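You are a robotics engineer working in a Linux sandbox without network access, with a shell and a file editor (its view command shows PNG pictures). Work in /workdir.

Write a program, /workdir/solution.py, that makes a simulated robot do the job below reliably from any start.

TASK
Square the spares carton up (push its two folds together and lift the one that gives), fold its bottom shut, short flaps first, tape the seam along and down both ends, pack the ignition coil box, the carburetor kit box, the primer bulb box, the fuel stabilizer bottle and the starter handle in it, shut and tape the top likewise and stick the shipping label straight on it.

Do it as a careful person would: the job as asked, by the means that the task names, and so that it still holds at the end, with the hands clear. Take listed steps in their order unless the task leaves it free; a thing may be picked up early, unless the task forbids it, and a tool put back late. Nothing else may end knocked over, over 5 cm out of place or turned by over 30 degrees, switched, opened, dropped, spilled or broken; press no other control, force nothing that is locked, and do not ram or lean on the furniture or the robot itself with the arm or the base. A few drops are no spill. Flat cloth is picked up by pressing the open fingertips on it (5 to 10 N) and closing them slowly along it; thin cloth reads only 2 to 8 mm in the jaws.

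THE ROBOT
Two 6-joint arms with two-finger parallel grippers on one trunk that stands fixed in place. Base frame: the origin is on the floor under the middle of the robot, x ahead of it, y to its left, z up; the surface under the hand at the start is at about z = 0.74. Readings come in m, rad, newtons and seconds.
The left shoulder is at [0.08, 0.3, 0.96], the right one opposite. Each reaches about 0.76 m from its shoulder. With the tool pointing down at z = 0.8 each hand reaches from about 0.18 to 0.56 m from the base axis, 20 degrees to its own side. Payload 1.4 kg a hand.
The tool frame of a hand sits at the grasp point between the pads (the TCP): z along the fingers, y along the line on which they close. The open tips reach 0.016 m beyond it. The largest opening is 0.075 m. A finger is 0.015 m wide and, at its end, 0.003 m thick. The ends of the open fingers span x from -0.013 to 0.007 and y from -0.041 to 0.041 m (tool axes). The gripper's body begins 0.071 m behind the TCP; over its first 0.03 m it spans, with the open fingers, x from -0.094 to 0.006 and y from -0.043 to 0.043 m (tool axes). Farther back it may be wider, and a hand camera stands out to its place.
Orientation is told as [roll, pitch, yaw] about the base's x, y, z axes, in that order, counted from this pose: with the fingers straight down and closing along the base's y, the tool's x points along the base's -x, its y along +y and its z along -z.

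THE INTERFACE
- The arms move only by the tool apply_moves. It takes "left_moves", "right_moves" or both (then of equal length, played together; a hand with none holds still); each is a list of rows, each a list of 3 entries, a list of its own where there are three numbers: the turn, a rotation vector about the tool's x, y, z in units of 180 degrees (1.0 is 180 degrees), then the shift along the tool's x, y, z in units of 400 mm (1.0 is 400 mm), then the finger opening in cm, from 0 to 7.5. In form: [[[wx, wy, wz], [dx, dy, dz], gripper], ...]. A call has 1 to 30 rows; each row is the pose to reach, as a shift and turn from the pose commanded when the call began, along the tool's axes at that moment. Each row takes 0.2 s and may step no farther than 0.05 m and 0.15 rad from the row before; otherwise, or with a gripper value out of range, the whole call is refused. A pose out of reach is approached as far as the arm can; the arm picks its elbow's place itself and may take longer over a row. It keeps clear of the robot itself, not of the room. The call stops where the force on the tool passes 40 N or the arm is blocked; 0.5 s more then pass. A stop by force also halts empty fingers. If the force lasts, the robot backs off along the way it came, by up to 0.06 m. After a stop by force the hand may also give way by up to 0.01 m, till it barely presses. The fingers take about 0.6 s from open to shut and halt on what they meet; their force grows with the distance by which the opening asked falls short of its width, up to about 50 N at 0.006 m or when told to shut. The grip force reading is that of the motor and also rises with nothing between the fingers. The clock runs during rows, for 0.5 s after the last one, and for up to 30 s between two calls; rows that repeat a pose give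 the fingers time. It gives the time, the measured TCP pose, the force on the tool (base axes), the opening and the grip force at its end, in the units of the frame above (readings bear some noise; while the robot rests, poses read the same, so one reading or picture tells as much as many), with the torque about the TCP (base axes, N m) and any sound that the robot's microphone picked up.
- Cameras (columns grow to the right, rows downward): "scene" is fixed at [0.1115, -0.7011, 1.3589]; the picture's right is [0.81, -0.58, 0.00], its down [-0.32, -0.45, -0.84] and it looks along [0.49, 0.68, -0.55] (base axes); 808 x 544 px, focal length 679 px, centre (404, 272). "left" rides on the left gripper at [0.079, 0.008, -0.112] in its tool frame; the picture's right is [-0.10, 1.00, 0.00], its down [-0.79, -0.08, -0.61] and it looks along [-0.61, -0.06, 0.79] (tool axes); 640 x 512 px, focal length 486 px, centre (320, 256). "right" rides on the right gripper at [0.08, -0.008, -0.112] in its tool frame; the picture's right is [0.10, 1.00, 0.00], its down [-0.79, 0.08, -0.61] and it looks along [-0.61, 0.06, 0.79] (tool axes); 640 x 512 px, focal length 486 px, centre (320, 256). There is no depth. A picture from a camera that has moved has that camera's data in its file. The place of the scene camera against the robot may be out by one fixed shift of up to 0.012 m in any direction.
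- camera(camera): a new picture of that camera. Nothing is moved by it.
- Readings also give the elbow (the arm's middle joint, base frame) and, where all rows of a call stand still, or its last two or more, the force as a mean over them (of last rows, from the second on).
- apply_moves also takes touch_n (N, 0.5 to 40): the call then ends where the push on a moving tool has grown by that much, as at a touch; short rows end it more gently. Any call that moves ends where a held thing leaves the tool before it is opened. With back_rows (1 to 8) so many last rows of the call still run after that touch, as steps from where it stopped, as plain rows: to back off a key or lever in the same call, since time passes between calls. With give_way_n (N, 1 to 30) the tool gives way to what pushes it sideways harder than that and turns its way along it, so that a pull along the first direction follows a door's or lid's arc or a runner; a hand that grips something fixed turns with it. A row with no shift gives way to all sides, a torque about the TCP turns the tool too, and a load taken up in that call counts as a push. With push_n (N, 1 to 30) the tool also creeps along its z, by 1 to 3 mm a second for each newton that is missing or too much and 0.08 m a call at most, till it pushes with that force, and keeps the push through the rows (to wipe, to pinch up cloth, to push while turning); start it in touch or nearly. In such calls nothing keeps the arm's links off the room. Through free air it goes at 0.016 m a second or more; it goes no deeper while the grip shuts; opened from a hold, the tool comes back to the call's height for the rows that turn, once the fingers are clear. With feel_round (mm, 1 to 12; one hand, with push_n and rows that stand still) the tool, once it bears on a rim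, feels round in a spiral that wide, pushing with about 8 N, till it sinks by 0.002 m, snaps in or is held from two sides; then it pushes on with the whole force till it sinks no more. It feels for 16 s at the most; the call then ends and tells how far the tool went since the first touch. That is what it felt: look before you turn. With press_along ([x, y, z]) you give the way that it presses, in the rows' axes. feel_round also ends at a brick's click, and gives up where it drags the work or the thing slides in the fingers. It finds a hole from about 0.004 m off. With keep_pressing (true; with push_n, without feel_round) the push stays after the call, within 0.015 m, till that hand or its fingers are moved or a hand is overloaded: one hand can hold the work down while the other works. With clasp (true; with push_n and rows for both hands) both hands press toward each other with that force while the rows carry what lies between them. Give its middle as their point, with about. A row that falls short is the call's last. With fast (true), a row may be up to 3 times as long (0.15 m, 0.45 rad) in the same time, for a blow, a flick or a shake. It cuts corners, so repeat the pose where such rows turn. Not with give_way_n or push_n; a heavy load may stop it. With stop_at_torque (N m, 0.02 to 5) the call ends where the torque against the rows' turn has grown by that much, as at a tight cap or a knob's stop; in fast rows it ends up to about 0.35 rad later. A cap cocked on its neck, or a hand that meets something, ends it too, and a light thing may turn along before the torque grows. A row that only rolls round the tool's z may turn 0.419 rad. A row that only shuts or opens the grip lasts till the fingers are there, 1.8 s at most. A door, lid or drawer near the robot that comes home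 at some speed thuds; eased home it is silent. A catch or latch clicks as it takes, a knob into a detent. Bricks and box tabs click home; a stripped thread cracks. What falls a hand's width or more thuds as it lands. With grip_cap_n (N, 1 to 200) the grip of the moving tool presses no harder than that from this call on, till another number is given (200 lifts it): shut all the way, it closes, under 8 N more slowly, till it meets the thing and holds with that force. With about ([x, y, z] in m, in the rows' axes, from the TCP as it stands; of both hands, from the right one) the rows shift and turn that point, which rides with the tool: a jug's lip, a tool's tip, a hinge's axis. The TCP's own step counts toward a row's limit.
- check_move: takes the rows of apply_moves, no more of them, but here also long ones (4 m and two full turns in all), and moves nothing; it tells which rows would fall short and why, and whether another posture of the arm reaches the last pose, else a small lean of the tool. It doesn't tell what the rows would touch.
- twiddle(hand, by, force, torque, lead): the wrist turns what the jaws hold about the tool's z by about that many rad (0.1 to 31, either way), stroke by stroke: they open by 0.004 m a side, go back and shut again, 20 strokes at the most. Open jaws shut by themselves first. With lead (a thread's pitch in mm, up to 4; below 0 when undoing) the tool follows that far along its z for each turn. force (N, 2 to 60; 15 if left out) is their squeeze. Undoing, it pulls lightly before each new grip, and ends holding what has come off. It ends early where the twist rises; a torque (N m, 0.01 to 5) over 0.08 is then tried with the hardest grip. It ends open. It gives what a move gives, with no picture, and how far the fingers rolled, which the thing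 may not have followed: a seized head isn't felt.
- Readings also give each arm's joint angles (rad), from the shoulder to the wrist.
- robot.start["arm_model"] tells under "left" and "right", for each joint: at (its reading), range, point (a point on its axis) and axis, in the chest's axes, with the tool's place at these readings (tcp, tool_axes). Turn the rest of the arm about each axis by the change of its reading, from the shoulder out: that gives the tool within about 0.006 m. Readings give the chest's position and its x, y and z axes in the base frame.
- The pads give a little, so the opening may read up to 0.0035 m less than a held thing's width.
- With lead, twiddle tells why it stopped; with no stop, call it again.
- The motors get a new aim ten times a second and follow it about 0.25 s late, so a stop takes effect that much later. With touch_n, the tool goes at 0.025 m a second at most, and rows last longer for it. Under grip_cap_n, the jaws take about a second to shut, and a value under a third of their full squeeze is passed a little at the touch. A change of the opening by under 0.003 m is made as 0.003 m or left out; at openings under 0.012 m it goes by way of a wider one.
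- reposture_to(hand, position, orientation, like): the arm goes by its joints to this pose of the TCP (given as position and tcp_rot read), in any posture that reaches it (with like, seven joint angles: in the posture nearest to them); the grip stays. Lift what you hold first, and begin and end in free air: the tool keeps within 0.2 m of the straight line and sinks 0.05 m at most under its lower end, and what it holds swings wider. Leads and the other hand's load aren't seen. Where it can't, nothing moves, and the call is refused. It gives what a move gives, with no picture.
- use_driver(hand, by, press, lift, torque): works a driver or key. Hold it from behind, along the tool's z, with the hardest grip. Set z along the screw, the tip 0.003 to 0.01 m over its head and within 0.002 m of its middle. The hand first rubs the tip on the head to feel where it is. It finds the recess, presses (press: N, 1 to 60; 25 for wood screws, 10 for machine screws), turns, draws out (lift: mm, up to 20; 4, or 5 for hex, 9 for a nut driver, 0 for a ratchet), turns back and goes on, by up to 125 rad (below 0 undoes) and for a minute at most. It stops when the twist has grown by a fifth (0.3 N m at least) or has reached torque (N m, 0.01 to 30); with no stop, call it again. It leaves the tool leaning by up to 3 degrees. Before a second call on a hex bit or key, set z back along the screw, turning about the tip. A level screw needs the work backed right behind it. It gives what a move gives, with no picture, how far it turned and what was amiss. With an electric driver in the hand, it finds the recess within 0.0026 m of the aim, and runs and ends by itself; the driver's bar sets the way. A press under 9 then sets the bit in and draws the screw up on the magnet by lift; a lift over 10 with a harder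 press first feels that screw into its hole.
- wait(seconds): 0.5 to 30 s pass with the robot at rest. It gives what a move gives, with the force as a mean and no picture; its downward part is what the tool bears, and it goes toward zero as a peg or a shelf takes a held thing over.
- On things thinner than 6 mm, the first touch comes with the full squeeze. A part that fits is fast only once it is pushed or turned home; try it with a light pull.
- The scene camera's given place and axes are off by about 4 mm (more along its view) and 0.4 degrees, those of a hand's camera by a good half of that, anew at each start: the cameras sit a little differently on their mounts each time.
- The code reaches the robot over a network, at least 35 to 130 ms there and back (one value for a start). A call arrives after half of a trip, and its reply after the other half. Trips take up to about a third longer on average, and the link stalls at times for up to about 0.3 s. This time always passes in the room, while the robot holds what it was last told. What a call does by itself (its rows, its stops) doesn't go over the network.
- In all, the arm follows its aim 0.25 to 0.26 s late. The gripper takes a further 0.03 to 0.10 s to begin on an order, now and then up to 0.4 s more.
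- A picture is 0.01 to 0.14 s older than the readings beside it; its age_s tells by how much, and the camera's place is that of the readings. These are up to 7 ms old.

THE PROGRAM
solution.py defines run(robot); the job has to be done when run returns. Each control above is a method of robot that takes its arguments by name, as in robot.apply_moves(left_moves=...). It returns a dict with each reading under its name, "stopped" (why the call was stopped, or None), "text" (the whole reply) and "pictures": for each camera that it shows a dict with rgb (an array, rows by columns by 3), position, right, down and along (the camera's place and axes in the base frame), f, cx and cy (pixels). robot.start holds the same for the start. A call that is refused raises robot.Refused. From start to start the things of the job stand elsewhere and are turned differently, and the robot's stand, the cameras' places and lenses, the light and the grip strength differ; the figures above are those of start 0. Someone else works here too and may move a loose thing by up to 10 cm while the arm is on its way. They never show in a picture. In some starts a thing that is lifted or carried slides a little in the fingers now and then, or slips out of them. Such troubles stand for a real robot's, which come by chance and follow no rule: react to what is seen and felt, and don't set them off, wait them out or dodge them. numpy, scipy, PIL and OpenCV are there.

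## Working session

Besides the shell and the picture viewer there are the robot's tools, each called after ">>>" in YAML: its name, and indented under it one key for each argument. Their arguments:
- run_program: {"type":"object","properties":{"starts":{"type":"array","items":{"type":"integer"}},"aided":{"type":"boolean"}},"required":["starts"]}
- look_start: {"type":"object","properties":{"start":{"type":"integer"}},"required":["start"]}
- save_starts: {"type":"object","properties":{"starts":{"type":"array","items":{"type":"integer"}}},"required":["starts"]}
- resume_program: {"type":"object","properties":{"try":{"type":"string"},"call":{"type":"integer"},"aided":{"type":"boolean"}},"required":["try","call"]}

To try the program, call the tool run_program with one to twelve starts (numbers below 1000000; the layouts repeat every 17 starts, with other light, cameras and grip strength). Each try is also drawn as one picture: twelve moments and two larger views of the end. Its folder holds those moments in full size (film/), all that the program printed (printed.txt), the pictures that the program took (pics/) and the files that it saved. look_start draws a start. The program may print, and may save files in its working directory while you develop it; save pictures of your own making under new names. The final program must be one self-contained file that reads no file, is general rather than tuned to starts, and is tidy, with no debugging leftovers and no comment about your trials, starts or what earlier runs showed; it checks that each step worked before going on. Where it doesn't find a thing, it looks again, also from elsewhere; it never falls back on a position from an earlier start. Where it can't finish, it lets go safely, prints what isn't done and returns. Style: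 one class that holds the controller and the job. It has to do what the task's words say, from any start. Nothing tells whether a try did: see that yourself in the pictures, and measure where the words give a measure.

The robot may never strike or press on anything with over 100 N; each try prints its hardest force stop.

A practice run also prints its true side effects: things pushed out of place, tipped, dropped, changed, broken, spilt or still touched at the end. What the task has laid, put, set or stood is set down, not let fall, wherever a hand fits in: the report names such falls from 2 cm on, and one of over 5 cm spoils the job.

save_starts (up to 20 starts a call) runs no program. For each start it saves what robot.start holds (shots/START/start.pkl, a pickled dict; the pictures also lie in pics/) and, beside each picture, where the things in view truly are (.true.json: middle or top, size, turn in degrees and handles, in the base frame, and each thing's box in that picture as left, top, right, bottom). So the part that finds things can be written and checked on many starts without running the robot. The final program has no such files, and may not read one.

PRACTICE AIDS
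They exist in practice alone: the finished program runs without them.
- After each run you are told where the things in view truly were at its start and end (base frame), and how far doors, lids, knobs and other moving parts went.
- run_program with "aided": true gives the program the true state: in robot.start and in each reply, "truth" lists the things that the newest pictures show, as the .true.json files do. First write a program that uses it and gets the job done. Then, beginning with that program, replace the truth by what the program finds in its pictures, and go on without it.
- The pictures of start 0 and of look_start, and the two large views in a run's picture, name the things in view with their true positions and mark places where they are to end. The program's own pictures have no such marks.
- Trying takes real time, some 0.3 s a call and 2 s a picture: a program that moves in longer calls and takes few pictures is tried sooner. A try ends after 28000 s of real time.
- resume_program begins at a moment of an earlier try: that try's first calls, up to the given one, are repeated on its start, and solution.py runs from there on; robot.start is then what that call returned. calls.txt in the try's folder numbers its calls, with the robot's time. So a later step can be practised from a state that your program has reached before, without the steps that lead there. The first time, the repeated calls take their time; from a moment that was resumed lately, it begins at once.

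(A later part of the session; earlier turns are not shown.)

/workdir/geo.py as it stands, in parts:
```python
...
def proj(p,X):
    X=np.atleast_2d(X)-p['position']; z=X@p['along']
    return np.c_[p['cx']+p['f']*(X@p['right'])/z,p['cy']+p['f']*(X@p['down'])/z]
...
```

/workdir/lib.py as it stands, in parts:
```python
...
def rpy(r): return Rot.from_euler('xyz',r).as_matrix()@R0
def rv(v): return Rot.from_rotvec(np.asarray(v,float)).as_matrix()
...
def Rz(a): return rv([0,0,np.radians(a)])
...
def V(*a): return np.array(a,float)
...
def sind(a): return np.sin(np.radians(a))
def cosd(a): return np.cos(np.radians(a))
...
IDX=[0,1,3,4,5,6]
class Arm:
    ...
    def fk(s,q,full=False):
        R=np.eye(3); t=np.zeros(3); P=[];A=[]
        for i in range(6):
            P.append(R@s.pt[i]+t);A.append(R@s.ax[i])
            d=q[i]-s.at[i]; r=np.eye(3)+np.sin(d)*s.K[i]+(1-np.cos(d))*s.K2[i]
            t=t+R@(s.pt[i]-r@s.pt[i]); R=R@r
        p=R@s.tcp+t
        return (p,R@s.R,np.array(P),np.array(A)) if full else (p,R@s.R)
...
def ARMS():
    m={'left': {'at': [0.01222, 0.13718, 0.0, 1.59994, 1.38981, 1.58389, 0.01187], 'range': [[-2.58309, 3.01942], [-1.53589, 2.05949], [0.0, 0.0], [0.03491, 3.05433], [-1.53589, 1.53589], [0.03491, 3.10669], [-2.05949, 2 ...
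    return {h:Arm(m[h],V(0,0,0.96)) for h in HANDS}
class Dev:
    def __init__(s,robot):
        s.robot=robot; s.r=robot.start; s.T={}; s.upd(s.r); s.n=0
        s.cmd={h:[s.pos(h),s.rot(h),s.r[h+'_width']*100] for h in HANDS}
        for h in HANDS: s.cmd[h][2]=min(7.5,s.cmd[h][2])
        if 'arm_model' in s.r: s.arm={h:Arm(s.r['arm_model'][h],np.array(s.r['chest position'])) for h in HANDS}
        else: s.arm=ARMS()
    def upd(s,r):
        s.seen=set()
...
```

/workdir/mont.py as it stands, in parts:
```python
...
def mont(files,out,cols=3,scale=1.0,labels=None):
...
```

>>> run_program:
  starts: [3,14]
  aided: true

```text
start 3: the program ran to its end; ended at 82 s after 72 calls; force stops 0; side effects: none; picture: runs/006_start3/film.png
truly, at the start (base frame, m): spares carton middle [0.357, 0.124, 0.742], turned -76.0 degrees; ignition coil box middle [0.568, 0.298, 0.758], turned -24.0 degrees; spares carton inside top [0.316, 0.114, 0.818], turned -76.0 degrees; carburetor kit box middle [0.275, 0.443, 0.752], turned 23.0 degrees; primer bulb box middle [0.443, 0.494, 0.756], turned -74.0 degrees; fuel stabilizer bottle middle [0.397, 0.355, 0.753], turned -61.0 degrees; starter handle middle [0.289, 0.322, 0.75], turned -93.0 degrees; shipping label middle [0.549, -0.338, 0.815], turned -63.0 degrees; spares carton back bottom flap middle [0.308, -0.042, 0.751], turned to 0.0 degrees (shut 90.0, open 0.0); spares carton right bottom flap middle [0.319, -0.071, 0.744], turned to -0.0 degrees (shut 90.0, open 0.0); spares carton front bottom flap middle [0.273, 0.103, 0.742], turned to 0.0 degrees (shut 90.0, open 0.0); spares carton back wall middle [0.392, -0.022, 0.751], turned to 178.0 degrees (shut 90.0, open 0.0); spares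 carton left bottom flap middle [0.27, 0.134, 0.748], turned to 0.0 degrees (shut 90.0, open 0.0); spares carton right wall middle [0.399, -0.052, 0.744], turned to 2.0 degrees (shut 90.0, open 0.0); spares carton left wall middle [0.35, 0.153, 0.748], turned to 2.0 degrees (shut 90.0, open 0.0); spares carton back top flap middle [0.476, -0.002, 0.751], turned to 0.0 degrees (shut 90.0, open 0.0)
truly, at the end (base frame, m): spares carton middle [0.357, 0.124, 0.742], turned -76.0 degrees; ignition coil box middle [0.568, 0.298, 0.758], turned -24.0 degrees; spares carton inside top [0.316, 0.114, 0.818], turned -76.0 degrees; carburetor kit box middle [0.275, 0.443, 0.752], turned 23.0 degrees; primer bulb box middle [0.443, 0.494, 0.756], turned -74.0 degrees; fuel stabilizer bottle middle [0.397, 0.355, 0.753], turned -61.0 degrees; starter handle middle [0.289, 0.322, 0.75], turned -93.0 degrees; shipping label middle [0.549, -0.338, 0.815], turned -63.0 degrees; red tape gun middle [0.403, -0.347, 0.769], turned 92.0 degrees; label feeder middle [0.572, -0.326, 0.777], turned -63.0 degrees; spares carton left wall middle [0.35, 0.153, 0.748], turned to 2.0 degrees (shut 90.0, open 0.0); spares carton left top flap middle [0.43, 0.172, 0.748], turned to 0.0 degrees (shut 90.0, open 0.0); spares carton left bottom flap middle [0.27, 0.134, 0.748], turned to 0.0 degrees (shut 90.0, open 0.0); spares carton right bottom flap middle [0.319, -0.071, 0.744], turned to -0.0 degrees (shut 90.0, open 0.0); spares carton front top flap middle [0.441, 0.144, 0.742], turned to 0.0 degrees (shut 90.0, open 0.0); spares carton front bottom flap middle [0.273, 0.103, 0.742], turned to 0.0 degrees (shut 90.0, open 0.0)
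truly, parts that move: spares carton back bottom flap turns from 90 (shut) to 0 (open) degrees: 0 at the start, 0 to 0 on the way, 0 at the end; spares carton right bottom flap turns from 90 (shut) to 0 (open) degrees: -0 at the start, -0 to -0 on the way, -0 at the end; spares carton front bottom flap turns from 90 (shut) to 0 (open) degrees: 0 at the start, 0 to 0 on the way, 0 at the end; spares carton back wall turns from 90 (shut) to 0 (open) degrees: 178 at the start, 178 to 178 on the way, 178 at the end; spares carton left bottom flap turns from 90 (shut) to 0 (open) degrees: 0 at the start, 0 to 0 on the way, 0 at the end; spares carton right wall turns from 90 (shut) to 0 (open) degrees: 2 at the start, 2 to 2 on the way, 2 at the end; spares carton left wall turns from 90 (shut) to 0 (open) degrees: 2 at the start, 2 to 2 on the way, 2 at the end; spares carton back top flap turns from 90 (shut) to 0 (open) degrees: 0 at the start, 0 to 0 on the way, 0 at the end
 -76.0 0  {'kbf': 0.0, 'kw': 178.0, 'lbf': 0.0, 'ltf': 0.0, 'lw': 2.0, 'rbf': -0.0, 'rw': 2.0}
 #57 t=67.3 r p [ 0.2658 -0.1735  1.048 ] e(mm) [ 1.2 -1.7 -0.1] deg [-0.5  0.9 -0.2] F [1.0, -0.6, 0.2] w 0.0751 q [-0.19, -0.16, 2.2, 1.29, 0.5, 1.0]
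== cal #58 carton [0.357, 0.124, 0.742] -76.0 0  {'kbf': 0.0, 'kw': 178.0, 'lbf': 0.0, 'ltf': 0.0, 'lw': 2.0, 'rbf': -0.0, 'rw': 2.0}
 #59 t=68.9 r p [ 0.259  -0.1502  0.9991] e(mm) [ 0.9 -0.5  0.3] deg [-0.5  0.4  0. ] F [1.1, -0.4, 1.3] w 0.0751 q [-0.09, -0.26, 2.48, 0.81, 0.49, 1.28]
== cal #60 carton [0.357, 0.124, 0.742] -76.0 0  {'kbf': 0.0, 'ktf': 0.0, 'kw': 178.0, 'fbf': 0.0, 'lw': 2.0, 'rbf': -0.0, 'rw': 2.0}
 #61 t=70.7 r p [ 0.3375 -0.0886  0.9645] e(mm) [-4.1 -0.8 -0.4] deg [0.1 0.5 0.2] F [-0.2, 0.0, 0.8] w 0.0751 q [0.18, 0.02, 2.39, 0.21, 0.66, 1.76]
== cal #62 carton [0.357, 0.124, 0.742] -76.0 0  {'kbf': 0.0, 'ktf': 0.0, 'kw': 178.0, 'fbf': 0.0, 'lbf': 0.0, 'lw': 2.0, 'rbf': -0.0}
 #63 t=72.3 r p [ 0.2998 -0.4184  0.9787] e(mm) [-0.2  1.6 -1.3] deg [ 0.1 -0.3 -0.3] F [-0.9, 1.8, -0.6] w 0.0751 q [-0.4, 0.13, 1.69, 1.32, 1.57, -0.39]
 #64 t=73.7 r p [ 0.3511 -0.35    0.9239] e(mm) [1.1 0.  3.9] deg [ 0.5 -0.4  0. ] F [-0.2, -0.1, 0.1] w 0.0751 q [-0.15, 0.27, 1.74, 1.13, 1.56, -0.15]
 #65 t=74.4 r p [ 0.3503 -0.3496  0.9237] e(mm) [0.3 0.4 3.7] deg [ 0.5 -0.3  0.1] F [0.2, 0.3, -0.4] w 0.0751 q [-0.15, 0.27, 1.74, 1.13, 1.56, -0.15]
 #66 t=75.6 r p [ 0.3051 -0.4004  0.959 ] e(mm) [ 5.1 -0.4 -1. ] deg [ 0.2 -0.4 -0.4] F [1.2, -0.5, 0.1] w 0.0751 q [-0.34, 0.13, 1.77, 1.24, 1.57, -0.33]
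 #67 t=76.8 r p [ 0.3441 -0.3497  0.9209] e(mm) [-5.9  0.3  0.9] deg [ 0.6  0.8 -0. ] F [-1.1, 0.2, -0.5] w 0.0751 q [-0.15, 0.27, 1.76, 1.13, 1.56, -0.15]
 #68 t=77.5 r p [ 0.345  -0.3492  0.9208] e(mm) [-5.   0.8  0.8] deg [0.6 0.7 0.1] F [-1.3, 0.5, 0.2] w 0.0751 q [-0.15, 0.27, 1.76, 1.13, 1.56, -0.15]
 #69 t=78.7 r p [ 0.3052 -0.3988  0.9588] e(mm) [ 5.2  1.2 -1.2] deg [ 0.2 -0.5 -0.4] F [1.6, -1.1, 0.6] w 0.0751 q [-0.33, 0.12, 1.78, 1.23, 1.57, -0.33]
 #70 t=79.8 r p [ 0.3445 -0.3481  0.9202] e(mm) [-5.5  1.9  0.2] deg [ 0.6  0.7 -0. ] F [-1.8, 0.2, -0.5] w 0.0751 q [-0.15, 0.26, 1.77, 1.12, 1.56, -0.15]
 #71 t=80.6 r p [ 0.3449 -0.3483  0.921 ] e(mm) [-5.1  1.7  1. ] deg [ 0.6  0.5 -0. ] F [-1.3, 0.5, -0.9] w 0.0751 q [-0.15, 0.26, 1.76, 1.13, 1.56, -0.15]
 #72 t=81.8 r p [ 0.3056 -0.4004  0.9574] e(mm) [ 5.6 -0.4 -2.6] deg [ 0.2 -0.4 -0.4] F [1.4, -1.0, 0.9] w 0.0751 q [-0.34, 0.13, 1.78, 1.23, 1.57, -0.33]

start 14: the program ran to its end; ended at 87 s after 72 calls; force stops 0; side effects: none; picture: runs/006_start14/film.png
truly, at the start (base frame, m): spares carton middle [0.348, 0.061, 0.742], turned -63.0 degrees; ignition coil box middle [0.609, 0.107, 0.758], turned 85.0 degrees; spares carton inside top [0.31, 0.042, 0.818], turned -63.0 degrees; carburetor kit box middle [0.344, 0.293, 0.752], turned 163.0 degrees; primer bulb box middle [0.666, 0.382, 0.756], turned 68.0 degrees; fuel stabilizer bottle middle [0.376, 0.403, 0.753], turned 108.0 degrees; starter handle middle [0.453, 0.293, 0.75], turned 99.0 degrees; shipping label middle [0.657, -0.356, 0.815], turned -82.0 degrees; spares carton front bottom flap middle [0.271, 0.022, 0.742], turned to 0.0 degrees (shut 90.0, open 0.0); spares carton left bottom flap middle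 [0.261, 0.051, 0.748], turned to 0.0 degrees (shut 90.0, open 0.0); spares carton back bottom flap middle [0.338, -0.112, 0.751], turned to 0.0 degrees (shut 90.0, open 0.0); spares carton left wall middle [0.334, 0.088, 0.748], turned to 2.0 degrees (shut 90.0, open 0.0); spares carton back wall middle [0.415, -0.073, 0.751], turned to 178.0 degrees (shut 90.0, open 0.0); spares carton left top flap middle [0.408, 0.125, 0.748], turned to 0.0 degrees (shut 90.0, open 0.0); spares carton front top flap middle [0.425, 0.1, 0.742], turned to 0.0 degrees (shut 90.0, open 0.0); spares carton back top flap middle [0.492, -0.034, 0.751], turned to 0.0 degrees (shut 90.0, open 0.0)
truly, at the end (base frame, m): spares carton middle [0.348, 0.061, 0.742], turned -63.0 degrees; ignition coil box middle [0.609, 0.107, 0.758], turned 85.0 degrees; spares carton inside top [0.31, 0.042, 0.818], turned -63.0 degrees; carburetor kit box middle [0.344, 0.293, 0.752], turned 163.0 degrees; primer bulb box middle [0.666, 0.382, 0.756], turned 68.0 degrees; fuel stabilizer bottle middle [0.376, 0.403, 0.753], turned 108.0 degrees; starter handle middle [0.453, 0.293, 0.75], turned 99.0 degrees; shipping label middle [0.657, -0.356, 0.815], turned -82.0 degrees; red tape gun middle [0.381, -0.409, 0.769], turned 88.0 degrees; spares carton right bottom flap middle [0.355, -0.137, 0.744], turned to -0.0 degrees (shut 90.0, open 0.0); spares carton back bottom flap middle [0.338, -0.112, 0.751], turned to 0.0 degrees (shut 90.0, open 0.0); spares carton right wall middle [0.429, -0.1, 0.744], turned to 2.0 degrees (shut 90.0, open 0.0); spares carton left top flap middle [0.408, 0.125, 0.748], turned to 0.0 degrees (shut 90.0, open 0.0); spares carton back wall middle [0.415, -0.073, 0.751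], turned to 178.0 degrees (shut 90.0, open 0.0); spares carton left wall middle [0.334, 0.088, 0.748], turned to 2.0 degrees (shut 90.0, open 0.0); spares carton front top flap middle [0.425, 0.1, 0.742], turned to 0.0 degrees (shut 90.0, open 0.0)
truly, parts that move: spares carton front bottom flap turns from 90 (shut) to 0 (open) degrees: 0 at the start, 0 to 0 on the way, 0 at the end; spares carton left bottom flap turns from 90 (shut) to 0 (open) degrees: 0 at the start, 0 to 0 on the way, 0 at the end; spares carton back bottom flap turns from 90 (shut) to 0 (open) degrees: 0 at the start, 0 to 0 on the way, 0 at the end; spares carton left wall turns from 90 (shut) to 0 (open) degrees: 2 at the start, 2 to 2 on the way, 2 at the end; spares carton back wall turns from 90 (shut) to 0 (open) degrees: 178 at the start, 178 to 178 on the way, 178 at the end; spares carton left top flap turns from 90 (shut) to 0 (open) degrees: 0 at the start, 0 to 0 on the way, 0 at the end; spares carton front top flap turns from 90 (shut) to 0 (open) degrees: 0 at the start, 0 to 0 on the way, 0 at the end; spares carton back top flap turns from 90 (shut) to 0 (open) degrees: 0 at the start, 0 to 0 on the way, 0 at the end
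, 0.742] -63.0 0  {'kbf': 0.0, 'ktf': 0.0, 'kw': 178.0, 'fbf': 0.0, 'lbf': 0.0, 'lw': 2.0, 'rbf': -0.0}
 #57 t=70.2 r p [ 0.4251 -0.2798  1.0546] e(mm) [-1.5  0.9 -9. ] deg [-0.2  0.7  0.8] F [-0.5, 0.8, -1.2] w 0.075 q [-0.42, 0.29, 1.72, 1.37, 0.46, 1.72]
== cal #58 carton [0.348, 0.061, 0.742] -63.0 0  {'kbf': 0.0, 'kw': 178.0, 'ltf': 0.0, 'rbf': -0.0, 'rtf': -0.0, 'rw': 2.0}
 #59 t=72.5 r p [ 0.2614 -0.1505  1.0012] e(mm) [ 2.9 -0.5  2.3] deg [ 0.5  1.2 -0.4] F [1.6, -1.0, 0.4] w 0.075 q [-0.09, -0.25, 2.48, 0.8, 0.48, 1.3]
== cal #60 carton [0.348, 0.061, 0.742] -63.0 0  {'kbf': 0.0, 'ktf': 0.0, 'kw': 178.0, 'fbf': 0.0, 'lbf': 0.0, 'ltf': 0.0, 'lw': 2.0}
 #61 t=75.6 r p [ 0.3084 -0.0121  0.9804] e(mm) [-0.1 -0.8  1.2] deg [ 0.8 -0.3  0.1] F [0.9, -0.5, 0.7] w 0.075 q [0.68, 0.42, 1.34, 1.4, 1.42, 1.52]
== cal #62 carton [0.348, 0.061, 0.742] -63.0 0  {'kbf': 0.0, 'ktf': 0.0, 'kw': 178.0, 'fbf': 0.0, 'ftf': 0.0, 'lbf': 0.0, 'ltf': 0.0, 'lw': 2.0}
 #63 t=77.1 r p [ 0.3029 -0.4196  0.9785] e(mm) [ 2.9  0.4 -1.5] deg [ 0.2  0.3 -0.2] F [0.7, -0.3, 0.3] w 0.075 q [-0.4, 0.15, 1.67, 1.33, 1.57, -0.39]
 #64 t=78.5 r p [ 0.3496 -0.3513  0.9253] e(mm) [-0.4 -1.3  5.3] deg [ 0.3 -0.5  0.2] F [-0.5, 0.2, -0.8] w 0.075 q [-0.15, 0.26, 1.75, 1.13, 1.57, -0.16]
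 #65 t=79.3 r p [ 0.3498 -0.3507  0.9241] e(mm) [-0.2 -0.7  4.1] deg [ 0.3 -0.3  0.2] F [-0.4, -0.3, 0.1] w 0.075 q [-0.15, 0.27, 1.75, 1.13, 1.56, -0.16]
 #66 t=80.5 r p [ 0.3043 -0.3994  0.9582] e(mm) [ 4.3  0.6 -1.8] deg [ 0.1 -0.  -0.3] F [1.9, -0.6, 0.5] w 0.075 q [-0.33, 0.13, 1.77, 1.24, 1.57, -0.33]
 #67 t=81.7 r p [ 0.3442 -0.3506  0.9224] e(mm) [-5.8 -0.6  2.4] deg [0.4 0.5 0.2] F [-1.7, -0.6, 0.3] w 0.075 q [-0.15, 0.26, 1.76, 1.13, 1.57, -0.16]
 #68 t=82.4 r p [ 0.345  -0.3504  0.9214] e(mm) [-5.  -0.4  1.4] deg [0.5 0.7 0.2] F [-2.1, -0.9, -0.7] w 0.075 q [-0.15, 0.27, 1.76, 1.13, 1.57, -0.16]
 #69 t=83.6 r p [ 0.3035 -0.4011  0.9599] e(mm) [ 3.5 -1.1 -0.1] deg [ 0.1 -0.1 -0.3] F [1.2, -0.5, 0.3] w 0.075 q [-0.34, 0.13, 1.77, 1.24, 1.57, -0.34]
 #70 t=84.8 r p [ 0.3444 -0.3511  0.9204] e(mm) [-5.6 -1.1  0.4] deg [0.5 0.7 0.3] F [-1.0, -0.1, -0.7] w 0.075 q [-0.16, 0.27, 1.76, 1.13, 1.57, -0.16]
 #71 t=85.5 r p [ 0.3452 -0.3502  0.9208] e(mm) [-4.8 -0.2  0.8] deg [0.4 0.6 0.2] F [-1.1, 0.4, -0.3] w 0.075 q [-0.15, 0.27, 1.76, 1.13, 1.57, -0.16]
 #72 t=86.7 r p [ 0.3061 -0.4     0.957 ] e(mm) [ 6.1  0.  -3. ] deg [ 0.1 -0.1 -0.3] F [1.9, -0.7, 0.2] w 0.075 q [-0.33, 0.14, 1.77, 1.23, 1.57, -0.33]
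```

```bash
cd /workdir; python3 - <<'E'
s=open('lib.py').read()
s=s.replace("class Dev:","_LOG=open('log.txt','w') if __name__!='lib' else None\ndef print(*a): _LOG.write(' '.join(str(x) for x in a)+'\\n'); _LOG.flush()\nclass Dev:")
open('lib.py','w').write(s)
E
cat > t1.py <<'E'
from geo import *; from mont import mont; import glob
from kin import *
ims=[]
for f in sorted(glob.glob('runs/006_start3/s*cal*.pkl'))[::2][:12]:
    D=pickle.load(open(f,'rb')); p=D['pic']; im=np.ascontiguousarray(p['rgb'][:,:,::-1])
    C=Rz(-76.3); o=np.array([0.357,0.124,0.74])
    P=[[-.105,-.12,.005],[.045,-.12,.011],[.045,-.1235,.012],[.255,-.1235,.012],[.255,.1235,.012],[.045,.1235,.012],[.045,.12,.011],[-.105,.12,.005]]
    cv2.polylines(im,[np.round(proj(p,np.array(P)@C.T+o)).astype('i4')],True,(255,0,255),1); ims.append(im)
mont(ims,'v/a.png',4,0.75)
E
python3 t1.py
```

```text
(no output)
```

View /workdir/v/a.png

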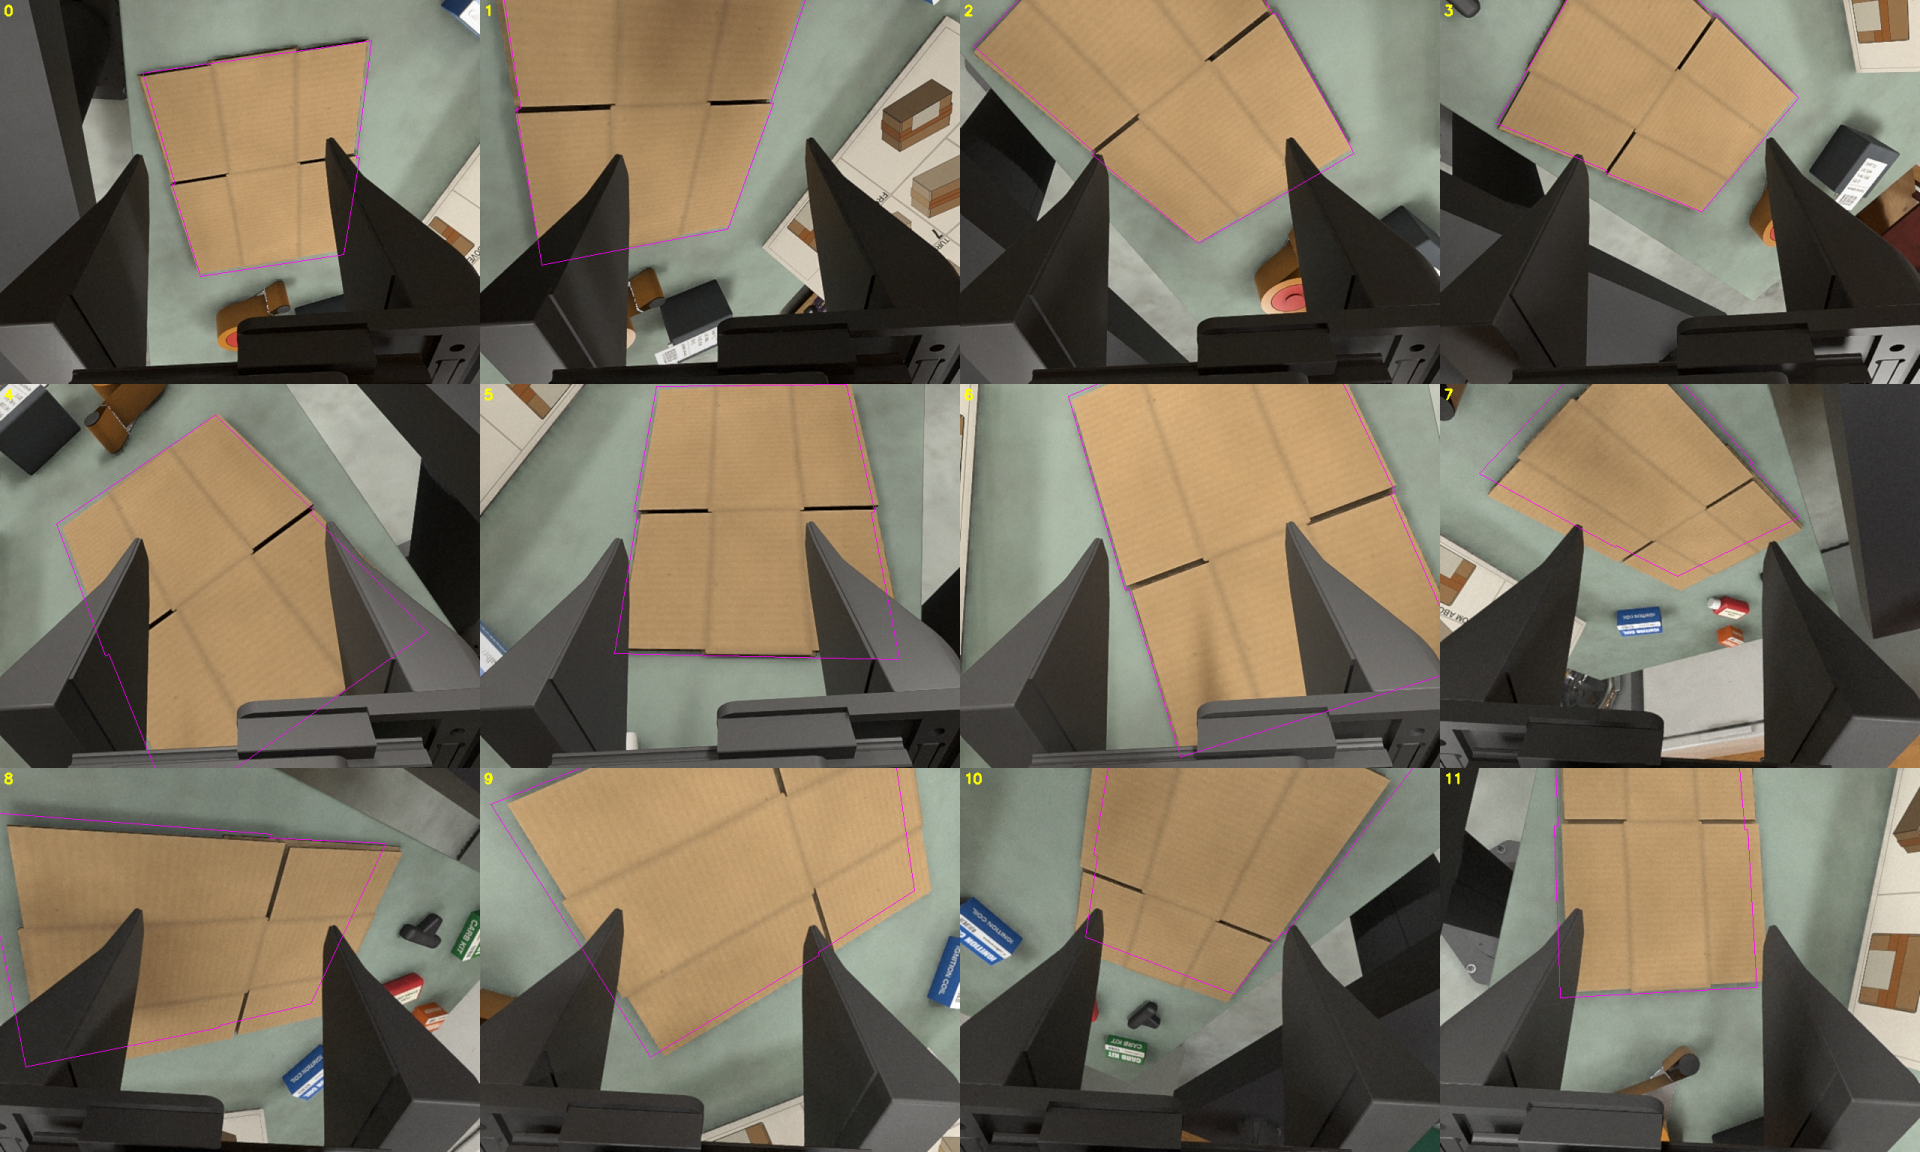

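```bash
cd /workdir; cat > vis.py <<'E'
from lib import *
from scipy import ndimage
from scipy.optimize import least_squares
L,W,H,TH,FL=0.21,0.15,0.096,0.0035,0.075
def panels(theta,bot=(0,0,0,0),top=(0,0,0,0)):
    """boxes (centre, axes, half) in carton frame: origin mid front wall inner face, x along, y to top, z inward. order front,right,back,left"""
    d=V(cosd(theta),0,sind(theta)); A=V(-L/2,0,0); B=-A; P=[A,B,B+W*d,A+W*d,A]; Y=V(0,1,0); out=[]
    for i in range(4):
        u=P[i+1]-P[i]; n=np.linalg.norm(u); u=u/n; inw=np.cross(u,Y); m=(P[i]+P[i+1])/2-inw*TH/2
        hh=H/2-(0.0035 if i%2 else 0)
        out.append((m,np.c_[u,Y,inw],V(n/2,hh,TH/2)))
        for sg,a in ((-1,bot[i]),(1,top[i])):
            e=sg*Y*cosd(a)+inw*sind(a)
            out.append((m+sg*Y*hh+e*FL/2,np.c_[u,e,np.cross(u,e)],V(n/2-0.003,FL/2,TH/2)))
    return out
def project(p,X):
    X=X-p['position']; z=X@p['along']
    return np.stack([p['cx']+p['f']*(X@p['right'])/z,p['cy']+p['f']*(X@p['down'])/z],-1)
def hits(boxes,o,D):
    t=np.full(len(D),np.inf)
    for c,R,h in boxes:
        oo=(o-c)@R; dd=D@R; dd=np.where(np.abs(dd)<1e-9,1e-9,dd)
        a=(-h-oo)/dd; b=(h-oo)/dd; lo=np.minimum(a,b).max(1); hi=np.maximum(a,b).min(1)
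        t=np.where((lo<hi)&(lo>0)&(lo<t),lo,t)
    return t
def rays(p,uv): return p['along']+(uv[:,:1]-p['cx'])/p['f']*p['right']+(uv[:,1:]-p['cy'])/p['f']*p['down']
def edge_points(boxes,step=0.008):
    idx=[];loc=[];tan=[]
    for i,(c,R,h) in enumerate(boxes):
        for a in range(3):
            if h[a]<0.004: continue
            b,e=(a+1)%3,(a+2)%3; n=int(2*h[a]/step)
            for sb in(-1,1):
                for se in(-1,1):
                    X=np.zeros((n,3)); X[:,a]=((np.arange(n)+.5)/n*2-1); X[:,b]=sb; X[:,e]=se
                    loc.append(X); idx+=[i]*n; tan+=[a]*n
    return np.array(idx),np.vstack(loc),np.array(tan)
def place(boxes,idx,loc):
    C=np.array([b[0] for b in boxes]);R=np.array([b[1] for b in boxes]);Hh=np.array([b[2] for b in boxes])
    return C[idx]+np.einsum('nij,nj->ni',R[idx],loc*Hh[idx])
def silhouette(boxes,p):
    idx,loc,tan=edge_points(boxes); X=place(boxes,idx,loc); T=np.array([b[1] for b in boxes])[idx,:,tan]
    uv=project(p,X); t=project(p,X+1e-3*T)-uv; t/=np.linalg.norm(t,axis=1)[:,None]+1e-12; n=np.c_[-t[:,1],t[:,0]]
    a=np.isfinite(hits(boxes,p['position'],rays(p,uv+0.4*n))); b=np.isfinite(hits(boxes,p['position'],rays(p,uv-0.4*n)))
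    n=np.where(a[:,None],-n,n); k=a!=b
    k&=~np.isfinite(hits(boxes,p['position'],rays(p,uv+8*n)))&((X-p['position'])@p['along']>0.03)
    return idx[k],loc[k],uv[k],n[k]
def warm(p):
    f=cv2.GaussianBlur(p['rgb'].astype('f4'),(0,0),0.8)+6
    return np.log(f[...,0]/f[...,1]),f.mean(2)
def match(p,uv,n,reach):
    w,g=p.setdefault('warm',warm(p)); s=np.arange(-reach-4,reach+4.1,0.5)
    P=(uv[:,None]+n[:,None]*s[None,:,None]).astype('f4')-0.5
    a=cv2.remap(w,P[...,0],P[...,1],cv2.INTER_LINEAR,borderValue=np.nan); gg=cv2.remap(g,P[...,0],P[...,1],cv2.INTER_LINEAR)
    k=np.r_[np.ones(6),0,-np.ones(6)]/6
    r=ndimage.correlate1d(a,k,axis=1); r[:,:8]=0; r[:,-8:]=0; r=np.nan_to_num(r)
    j=r.argmax(1); i=np.arange(len(j)); ok=(r[i,j]>0.08)&(gg[i,np.minimum(j+8,len(s)-1)]>70)
    return uv+n*s[j][:,None],ok
E
cat > t2.py <<'E'
import sys,glob
from vis import *; from mont import mont
run=sys.argv[1]; ims=[]; obs=[]
arms=ARMS()
fs=sorted(glob.glob(run+'/s*cal*.pkl'))
def moved(p,x):
    R=rv(x[3:]); q=dict(p); q['position']=p['position']+x[:3]
    for k in('right','down','along'): q[k]=R@p[k]
    return q
for f in fs:
    D=pickle.load(open(f,'rb')); p=D['pic']; h='left' if 'left' in f else 'right'
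    if not obs:
        T=D['T']; c=T['spares carton']; o=V(*c['centre'][:2],0.7435); yaw=c['yaw']; C=Rz(yaw)
        boxes=[(o+C@c,C@R,hh) for c,R,hh in panels(2)]
    x=np.zeros(6); p['warm']=warm(p)
    for reach in(35,20,10,5,3):
        idx,loc,uv,n=silhouette(boxes,moved(p,x)); X=place(boxes,idx,loc); m,ok=match(p,uv,n,reach)
        X,m,n=X[ok],m[ok],n[ok]
        r=least_squares(lambda x:np.r_[((project(moved(p,x),X)-m)*n).sum(1),x[:3]/0.01,x[3:]/0.05],x,loss='soft_l1' if reach>10 else 'cauchy',x_scale=[.01]*3+[.03]*3); x=r.x
    q=np.array(D['r'][h+'_joint angles'])[IDX]; tp=np.array(D['r'][h+'_position']); tR=rpy(D['r'][h+'_tcp_rot'])
    fp,fR=arms[h].fk(q)
    tip=p['position']+x[:3]+rv(x[3:])@(tp-p['position'])-tp
    print_=sys.stdout.write
    print_(f"{h[0]} q {np.round(q,2)} n {len(X)} rms {np.median(np.abs(r.fun)):.2f} tip {np.round(tip*1e3,1)} rot {np.round(np.degrees(x[3:]),1)} toolrot {np.round(np.degrees(tR.T@x[3:]),1)} fk {np.round(1e3*(fp-tp),1)}\n")
    obs.append((h,q,tp,tR,{k:v for k,v in p.items() if k not in('rgb','warm')},X,m,n))
    im=np.ascontiguousarray(p['rgb'][:,:,::-1])
    for u in project(moved(p,x),X): cv2.circle(im,(int(u[0]),int(u[1])),1,(255,0,255),-1)
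    ims.append(im)
pickle.dump((obs,o),open('v/obs%s.pkl'%run.split('start')[1],'wb'))
mont(ims[::3],'v/a.png',5,0.6)
E
python3 t2.py runs/006_start14; python3 t2.py runs/006_start3
```

```text
l q [ 0.76  0.43  1.51  1.09  1.63 -0.41] n 75 rms 0.02 tip [ 3.2  0.8 -2.9] rot [2.7 0.6 0.5] toolrot [-0.5  2.8 -0.2] fk [-0.1  0.1  0. ]
l q [ 0.51  0.32  1.37  1.37  1.54 -1.35] n 212 rms 0.47 tip [-3.8  2.9 -2.4] rot [2.6 0.3 0.3] toolrot [ 1.   2.4 -0.1] fk [-0.4  0.2 -0. ]
l q [-0.01  0.16  1.58  1.28  1.1  -1.52] n 129 rms 0.48 tip [-6.9  0.8 -3. ] rot [1.8 1.5 0.3] toolrot [ 1.2  1.9 -0.7] fk [-0.1 -0.4 -0.6]
l q [-0.06 -0.2   1.85  1.15  1.07 -1.79] n 155 rms 0.47 tip [-7.3  0.6 -7.9] rot [1.3 1.5 0.7] toolrot [ 1.5  1.2 -0.8] fk [-0.4  0.5 -0.6]
l q [ 0.17 -0.26  1.81  1.22  1.32 -1.88] n 172 rms 0.48 tip [ -4.9   4.9 -10. ] rot [1.3 1.2 0.8] toolrot [ 1.6  0.9 -0.7] fk [ 0.  -0.2  0.2]
l q [ 0.76 -0.14  2.    0.77  1.65 -1.87] n 84 rms 0.03 tip [ 3.   8.1 -5.9] rot [2.4 0.3 1.1] toolrot [ 2.3  1.2 -0.1] fk [0.1 0.2 0.3]
l q [ 0.64  0.02  2.05  0.61  1.49 -1.7 ] n 89 rms 0.36 tip [-3.3  6.8 -7.3] rot [ 2.4 -0.1  0.9] toolrot [ 1.6  2.  -0. ] fk [-0.3 -0.  -0. ]
l q [ 0.54 -0.28  2.19  0.85  1.49 -1.04] n 117 rms 0.49 tip [-3.4  5.1 -7.3] rot [2.  0.4 0.5] toolrot [ 0.4  2.1 -0. ] fk [ 0.3 -0.1  0.5]
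l q [ 0.96  0.03  2.04  0.71  2.01 -0.95] n 92 rms 0.49 tip [ 2.2  8.6 -5.3] rot [ 2.  -0.1  0.8] toolrot [0.5 2.1 0.4] fk [0.  0.3 0.1]
l q [-0.46  0.17  2.25  1.37  0.56  0.42] n 134 rms 0.51 tip [ 2.2 -5.  -3. ] rot [-0.1  1.5 -1. ] toolrot [-1.4  0.6 -0.9] fk [ 0.3  0.1 -0.2]
l q [0.04 0.07 1.86 1.1  0.62 1.57] n 177 rms 0.46 tip [ 1.2 -1.1 -8.8] rot [1.3 1.4 0.7] toolrot [-0.4 -1.3 -1.5] fk [-0.2 -0.3  0.5]
l q [0.03 0.85 1.58 1.25 0.46 1.43] n 50 rms 0.14 tip [ 0.8 -7.2  1. ] rot [ 2.3  0.3 -0.9] toolrot [-0.1 -2.4 -0.5] fk [ 0.2  0.4 -0.2]
l q [0.55 0.63 1.34 1.11 1.21 1.74] n 72 rms 0.25 tip [-0.2  5.1 -6.4] rot [ 1.8 -0.1 -0.1] toolrot [-0.6 -1.7 -0.1] fk [0.7 0.1 0.3]
l q [0.64 0.62 1.3  1.16 1.31 1.63] n 80 rms 0.04 tip [ 4.7  6.2 -5.3] rot [1.6 0.6 0.1] toolrot [-1.3 -1.  -0.4] fk [-0.3  0.  -0.2]
r q [ 0.49 -0.    1.65  1.38  1.37 -0.42] n 189 rms 0.48 tip [-0.7 -3.5 -0.1] rot [ 0.2  2.  -2.8] toolrot [-1.2  0.6  3.1] fk [-0.3  0.1 -0. ]
r q [ 0.32 -0.19  2.22  0.87  1.15 -0.41] n 214 rms 0.49 tip [-0.8 -3.7 -0.2] rot [ 1.   2.3 -1.9] toolrot [-1.4  0.3  2.8] fk [-0.1 -0.   0.1]
r q [ 0.21 -0.09  1.7   1.2   1.25 -1.59] n 133 rms 0.01 tip [-0.  -1.6 -4.5] rot [ 1.9  2.5 -1.7] toolrot [-1.2 -1.7  2.9] fk [-0.1  0.1  0.2]
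r q [ 0.05 -0.01  1.57  1.36  1.32 -1.74] n 143 rms 0.03 tip [ 1.3 -1.3 -4.6] rot [ 2.3  2.  -2. ] toolrot [-0.9 -2.1  2.9] fk [-0.1 -0.1 -0.4]
r q [ 0.92  0.1   2.18  0.55  1.89 -1.32] n 105 rms 0.02 tip [ 2.8 -9.7 -6.6] rot [ 0.7  1.9 -1.9] toolrot [-1.6 -0.9  2.1] fk [-0.4  0.1 -0.4]
r q [ 1.05  0.42  1.8   0.68  2.21 -1.41] n 33 rms 0.44 tip [32.9  1.2 -2.5] rot [-1.3 10.2 -0.9] toolrot [-7.8 -6.6 -1.4] fk [ 0.3 -0.1  0.1]
r q [0.69 0.5  1.36 1.39 1.44 0.32] n 108 rms 0.07 tip [ 3.2 -3.2  1.1] rot [-0.5  1.4 -2.6] toolrot [-0.4  1.3  2.7] fk [-0.3 -0.1 -0.1]
r q [0.39 0.66 1.22 1.37 1.1  0.55] n 81 rms 0.16 tip [ 5.2 -3.4  2.1] rot [-0.   2.5 -2.1] toolrot [-0.4  1.5  2.8] fk [-0.1  0.4  0.2]
r q [0.07 0.86 1.34 1.23 0.64 1.16] n 91 rms 0.17 tip [15.6 -0.8  1.5] rot [-0.4  4.8 -2.1] toolrot [0.9 1.  5.1] fk [-0.3  0.1  0.1]
r q [-0.21  0.47  1.9   1.15  0.53  1.32] n 154 rms 0.07 tip [11.6 -5.   2.1] rot [ 1.7  2.8 -1.6] toolrot [0.3 1.7 3.2] fk [0.3 0.4 0.3]
r q [-0.21  0.56  1.98  1.31  0.53  0.59] n 124 rms 0.02 tip [13.4 -5.9  3.6] rot [ 1.   2.6 -2.1] toolrot [-1.3  1.1  3. ] fk [ 0.2  0.1 -0.1]
r q [-0.42  0.29  1.72  1.37  0.46  1.72] n 175 rms 0.04 tip [ 9.5 -5.9 -1.3] rot [ 2.9  2.4 -1.2] toolrot [1.1 1.7 3.4] fk [-0.1 -0.3  0.4]
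r q [-0.09 -0.25  2.48  0.8   0.48  1.3 ] n 101 rms 0.02 tip [ 9.  -7.2  3. ] rot [ 1.9  3.3 -1.3] toolrot [-0.2  1.5  3.7] fk [-0.1  0.  -0.2]
r q [0.68 0.42 1.34 1.4  1.42 1.52] n 81 rms 0.05 tip [ 5.  -6.6 -2.7] rot [-0.4  1.5 -2.8] toolrot [1.  0.7 3. ] fk [-0.3  0.3  0.2]
l q [ 0.22 -0.25  1.91  1.35  1.53 -1.11] n 130 rms 0.43 tip [-1.7  1.1 -2.7] rot [-0.5 -1.1  0.1] toolrot [-0.9 -0.7 -0.1] fk [0.  0.4 0. ]
l q [ 0.53 -0.28  2.19  0.87  1.5  -1.04] n 97 rms 0.05 tip [ 2.3 -5.1  0.2] rot [ 0.5 -0.8 -0.1] toolrot [-0.7  0.5  0.4] fk [ 0.3 -0.3  0.1]
l q [ 0.8  -0.12  2.1   0.85  1.9  -0.28] n 123 rms 0.01 tip [ 1.3 -5.4 -0.2] rot [ 0.6 -0.4 -0.1] toolrot [-0.6  0.2  0.3] fk [ 0.3 -0.6  0.2]
l q [ 1.11  0.27  1.71  1.13  2.36 -1.16] n 99 rms 0.30 tip [ 3.5 -3.6 -1.6] rot [0.5 0.5 0.3] toolrot [0.7 0.1 0.2] fk [-0.2 -0.  -0.5]
l q [ 0.51  0.3   1.37  1.36  1.54 -1.36] n 128 rms 0.48 tip [-5.   0.2 -1.7] rot [-0.3 -1.4 -0.3] toolrot [-1.4  0.1  0.3] fk [-0.1 -0.  -0.1]
l q [ 0.06  0.02  1.53  1.37  1.34 -1.74] n 158 rms 0.50 tip [-5.4 -1.5  0.2] rot [ 0.1 -1.5 -0.6] toolrot [-1.3  0.3  0.9] fk [-0.1 -0.3 -0. ]
l q [ 0.16 -0.26  1.8   1.23  1.33 -1.88] n 123 rms 0.49 tip [-6.8  0.6 -2.7] rot [-0.2 -1.5  0.2] toolrot [-1.4  0.6  0.2] fk [ 0.  -0.1  0.1]
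l q [ 0.18  0.51  1.72  1.18  1.11 -0.01] n 90 rms 0.15 tip [ 2.7  3.  -3.2] rot [-0.5 -1.  -0. ] toolrot [ 0.3 -0.9  0.6] fk [ 0.2 -0.  -0.3]
l q [-0.2   0.56  1.99  1.31  0.54  0.56] n 82 rms 0.13 tip [-18.4  16.4 -26.1] rot [-4.2 -4.3  1.7] toolrot [4.2 2.5 3.9] fk [ 0.1 -0.1  0. ]
l q [-0.46  0.18  2.24  1.36  0.55  0.44] n 171 rms 0.48 tip [-3.7  0.5 -4.8] rot [ 0.  -2.1  0.2] toolrot [ 1.1 -0.2  1.8] fk [ 0.1  0.2 -0.1]
l q [-0.44  0.37  2.25  0.89  0.43  1.24] n 106 rms 0.31 tip [-8.5 -0.9 -1.1] rot [ 0.8 -2.9  0.6] toolrot [1.7 0.2 2.6] fk [-0.3 -0.  -0.2]
l q [-0.16  0.08  2.43  0.41  0.58  1.42] n 134 rms 0.51 tip [-7.2 -0.6 -2.3] rot [ 0.5 -2.4  0.4] toolrot [ 1.6 -0.4  1.8] fk [-0.1 -0.  -0.4]
l q [0.06 0.31 2.02 0.69 0.75 1.63] n 72 rms 0.11 tip [-37.9  15.    1. ] rot [ 2.6 -8.5  0.6] toolrot [ 6.  -2.8  5.9] fk [-0.   0.1  0.2]
l q [-0.42  0.28  1.73  1.34  0.46  1.74] n 174 rms 0.49 tip [ -6.8   5.1 -11.9] rot [-1.1 -2.1 -0.2] toolrot [-0.2  1.8  1.6] fk [ 0.  -0.1  0.4]
r q [ 0.46 -0.22  1.89  1.22  1.28 -0.51] n 127 rms 0.04 tip [ 3.1 -5.2 -7.7] rot [-1.5  1.6 -0.5] toolrot [-0.3  2.1  0.9] fk [ 0.2 -0.2 -0.3]
r q [ 0.32 -0.21  2.23  0.87  1.15 -0.42] n 133 rms 0.02 tip [ 1.7 -3.2 -6.5] rot [-1.2  1.5 -0. ] toolrot [-0.1  1.9  0.6] fk [-0.5 -0.  -0.2]
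r q [0.61 0.18 1.93 0.89 1.15 0.27] n 113 rms 0.06 tip [ 3.4 -6.8 -7.6] rot [-2.1  1.2 -0.3] toolrot [1.6 1.6 1. ] fk [-0.2 -0.   0. ]
r q [0.31 0.35 1.93 0.88 0.91 0.26] n 102 rms 0.04 tip [ 3.1 -1.8 -4.7] rot [-1.6  1.8 -0. ] toolrot [1.4 1.4 1.4] fk [0.1 0.1 0. ]
r q [0.38 0.66 1.23 1.36 1.08 0.55] n 89 rms 0.03 tip [ 4.6 -2.5 -6.1] rot [-1.5  1.3 -0.1] toolrot [1.6 0.8 1. ] fk [ 0.1 -0.2  0.2]
r q [0.68 0.53 1.34 1.38 1.43 0.33] n 95 rms 0.06 tip [ 6.1 -5.4 -6.2] rot [-2.   0.8 -0.3] toolrot [1.6 1.4 0.7] fk [-0.2  0.1 -0.1]
r q [ 0.59  0.39  1.26  1.31  1.43 -1.48] n 101 rms 0.10 tip [ -1.1  -6.5 -12.6] rot [-1.3  1.2 -0.3] toolrot [-1.6  0.6  0.5] fk [-0.3  0.  -0.4]
r q [ 0.64  0.21  1.72  0.9   1.48 -0.93] n 96 rms 0.05 tip [  2.7  -5.6 -11.2] rot [-1.6  1.6 -0.3] toolrot [-1.5  1.7  0.4] fk [ 0.  -0.1  0.5]
r q [0.15 0.2  1.54 1.27 0.84 1.62] n 166 rms 0.49 tip [ -3.6  -0.8 -13.7] rot [-0.7  0.8  0.2] toolrot [ 0.8 -0.6  0.4] fk [0.1 0.1 0.2]
r q [0.09 0.2  1.52 1.39 0.84 1.73] n 162 rms 0.46 tip [ -3.4  -1.1 -13.3] rot [-0.4  0.7  0.3] toolrot [ 0.7 -0.4  0.2] fk [-0.   0.   0.2]
r q [-0.22 -0.04  2.06  1.3   0.63  1.1 ] n 133 rms 0.06 tip [  6.4   2.3 -11.4] rot [0.3 1.7 0.7] toolrot [1.5 0.5 1. ] fk [ 0.2 -0.1  0.3]
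r q [-0.19 -0.16  2.2   1.29  0.5   1.  ] n 131 rms 0.02 tip [11.4  0.4 -6.3] rot [0.  2.6 0.4] toolrot [1.5 0.3 2.1] fk [ 0.1 -0.3  0.5]
r q [-0.09 -0.26  2.48  0.8   0.49  1.28] n 122 rms 0.03 tip [10.4  0.5 -6.6] rot [-0.3  2.8  0.2] toolrot [ 1.6 -0.   2.3] fk [-0.2  0.   0.5]
r q [0.18 0.02 2.39 0.21 0.66 1.76] n 199 rms 0.49 tip [  2.2  -1.4 -15.4] rot [-0.6  0.9 -0.1] toolrot [ 0.6 -0.6  0.7] fk [-0.1 -0.2 -0.4]
```

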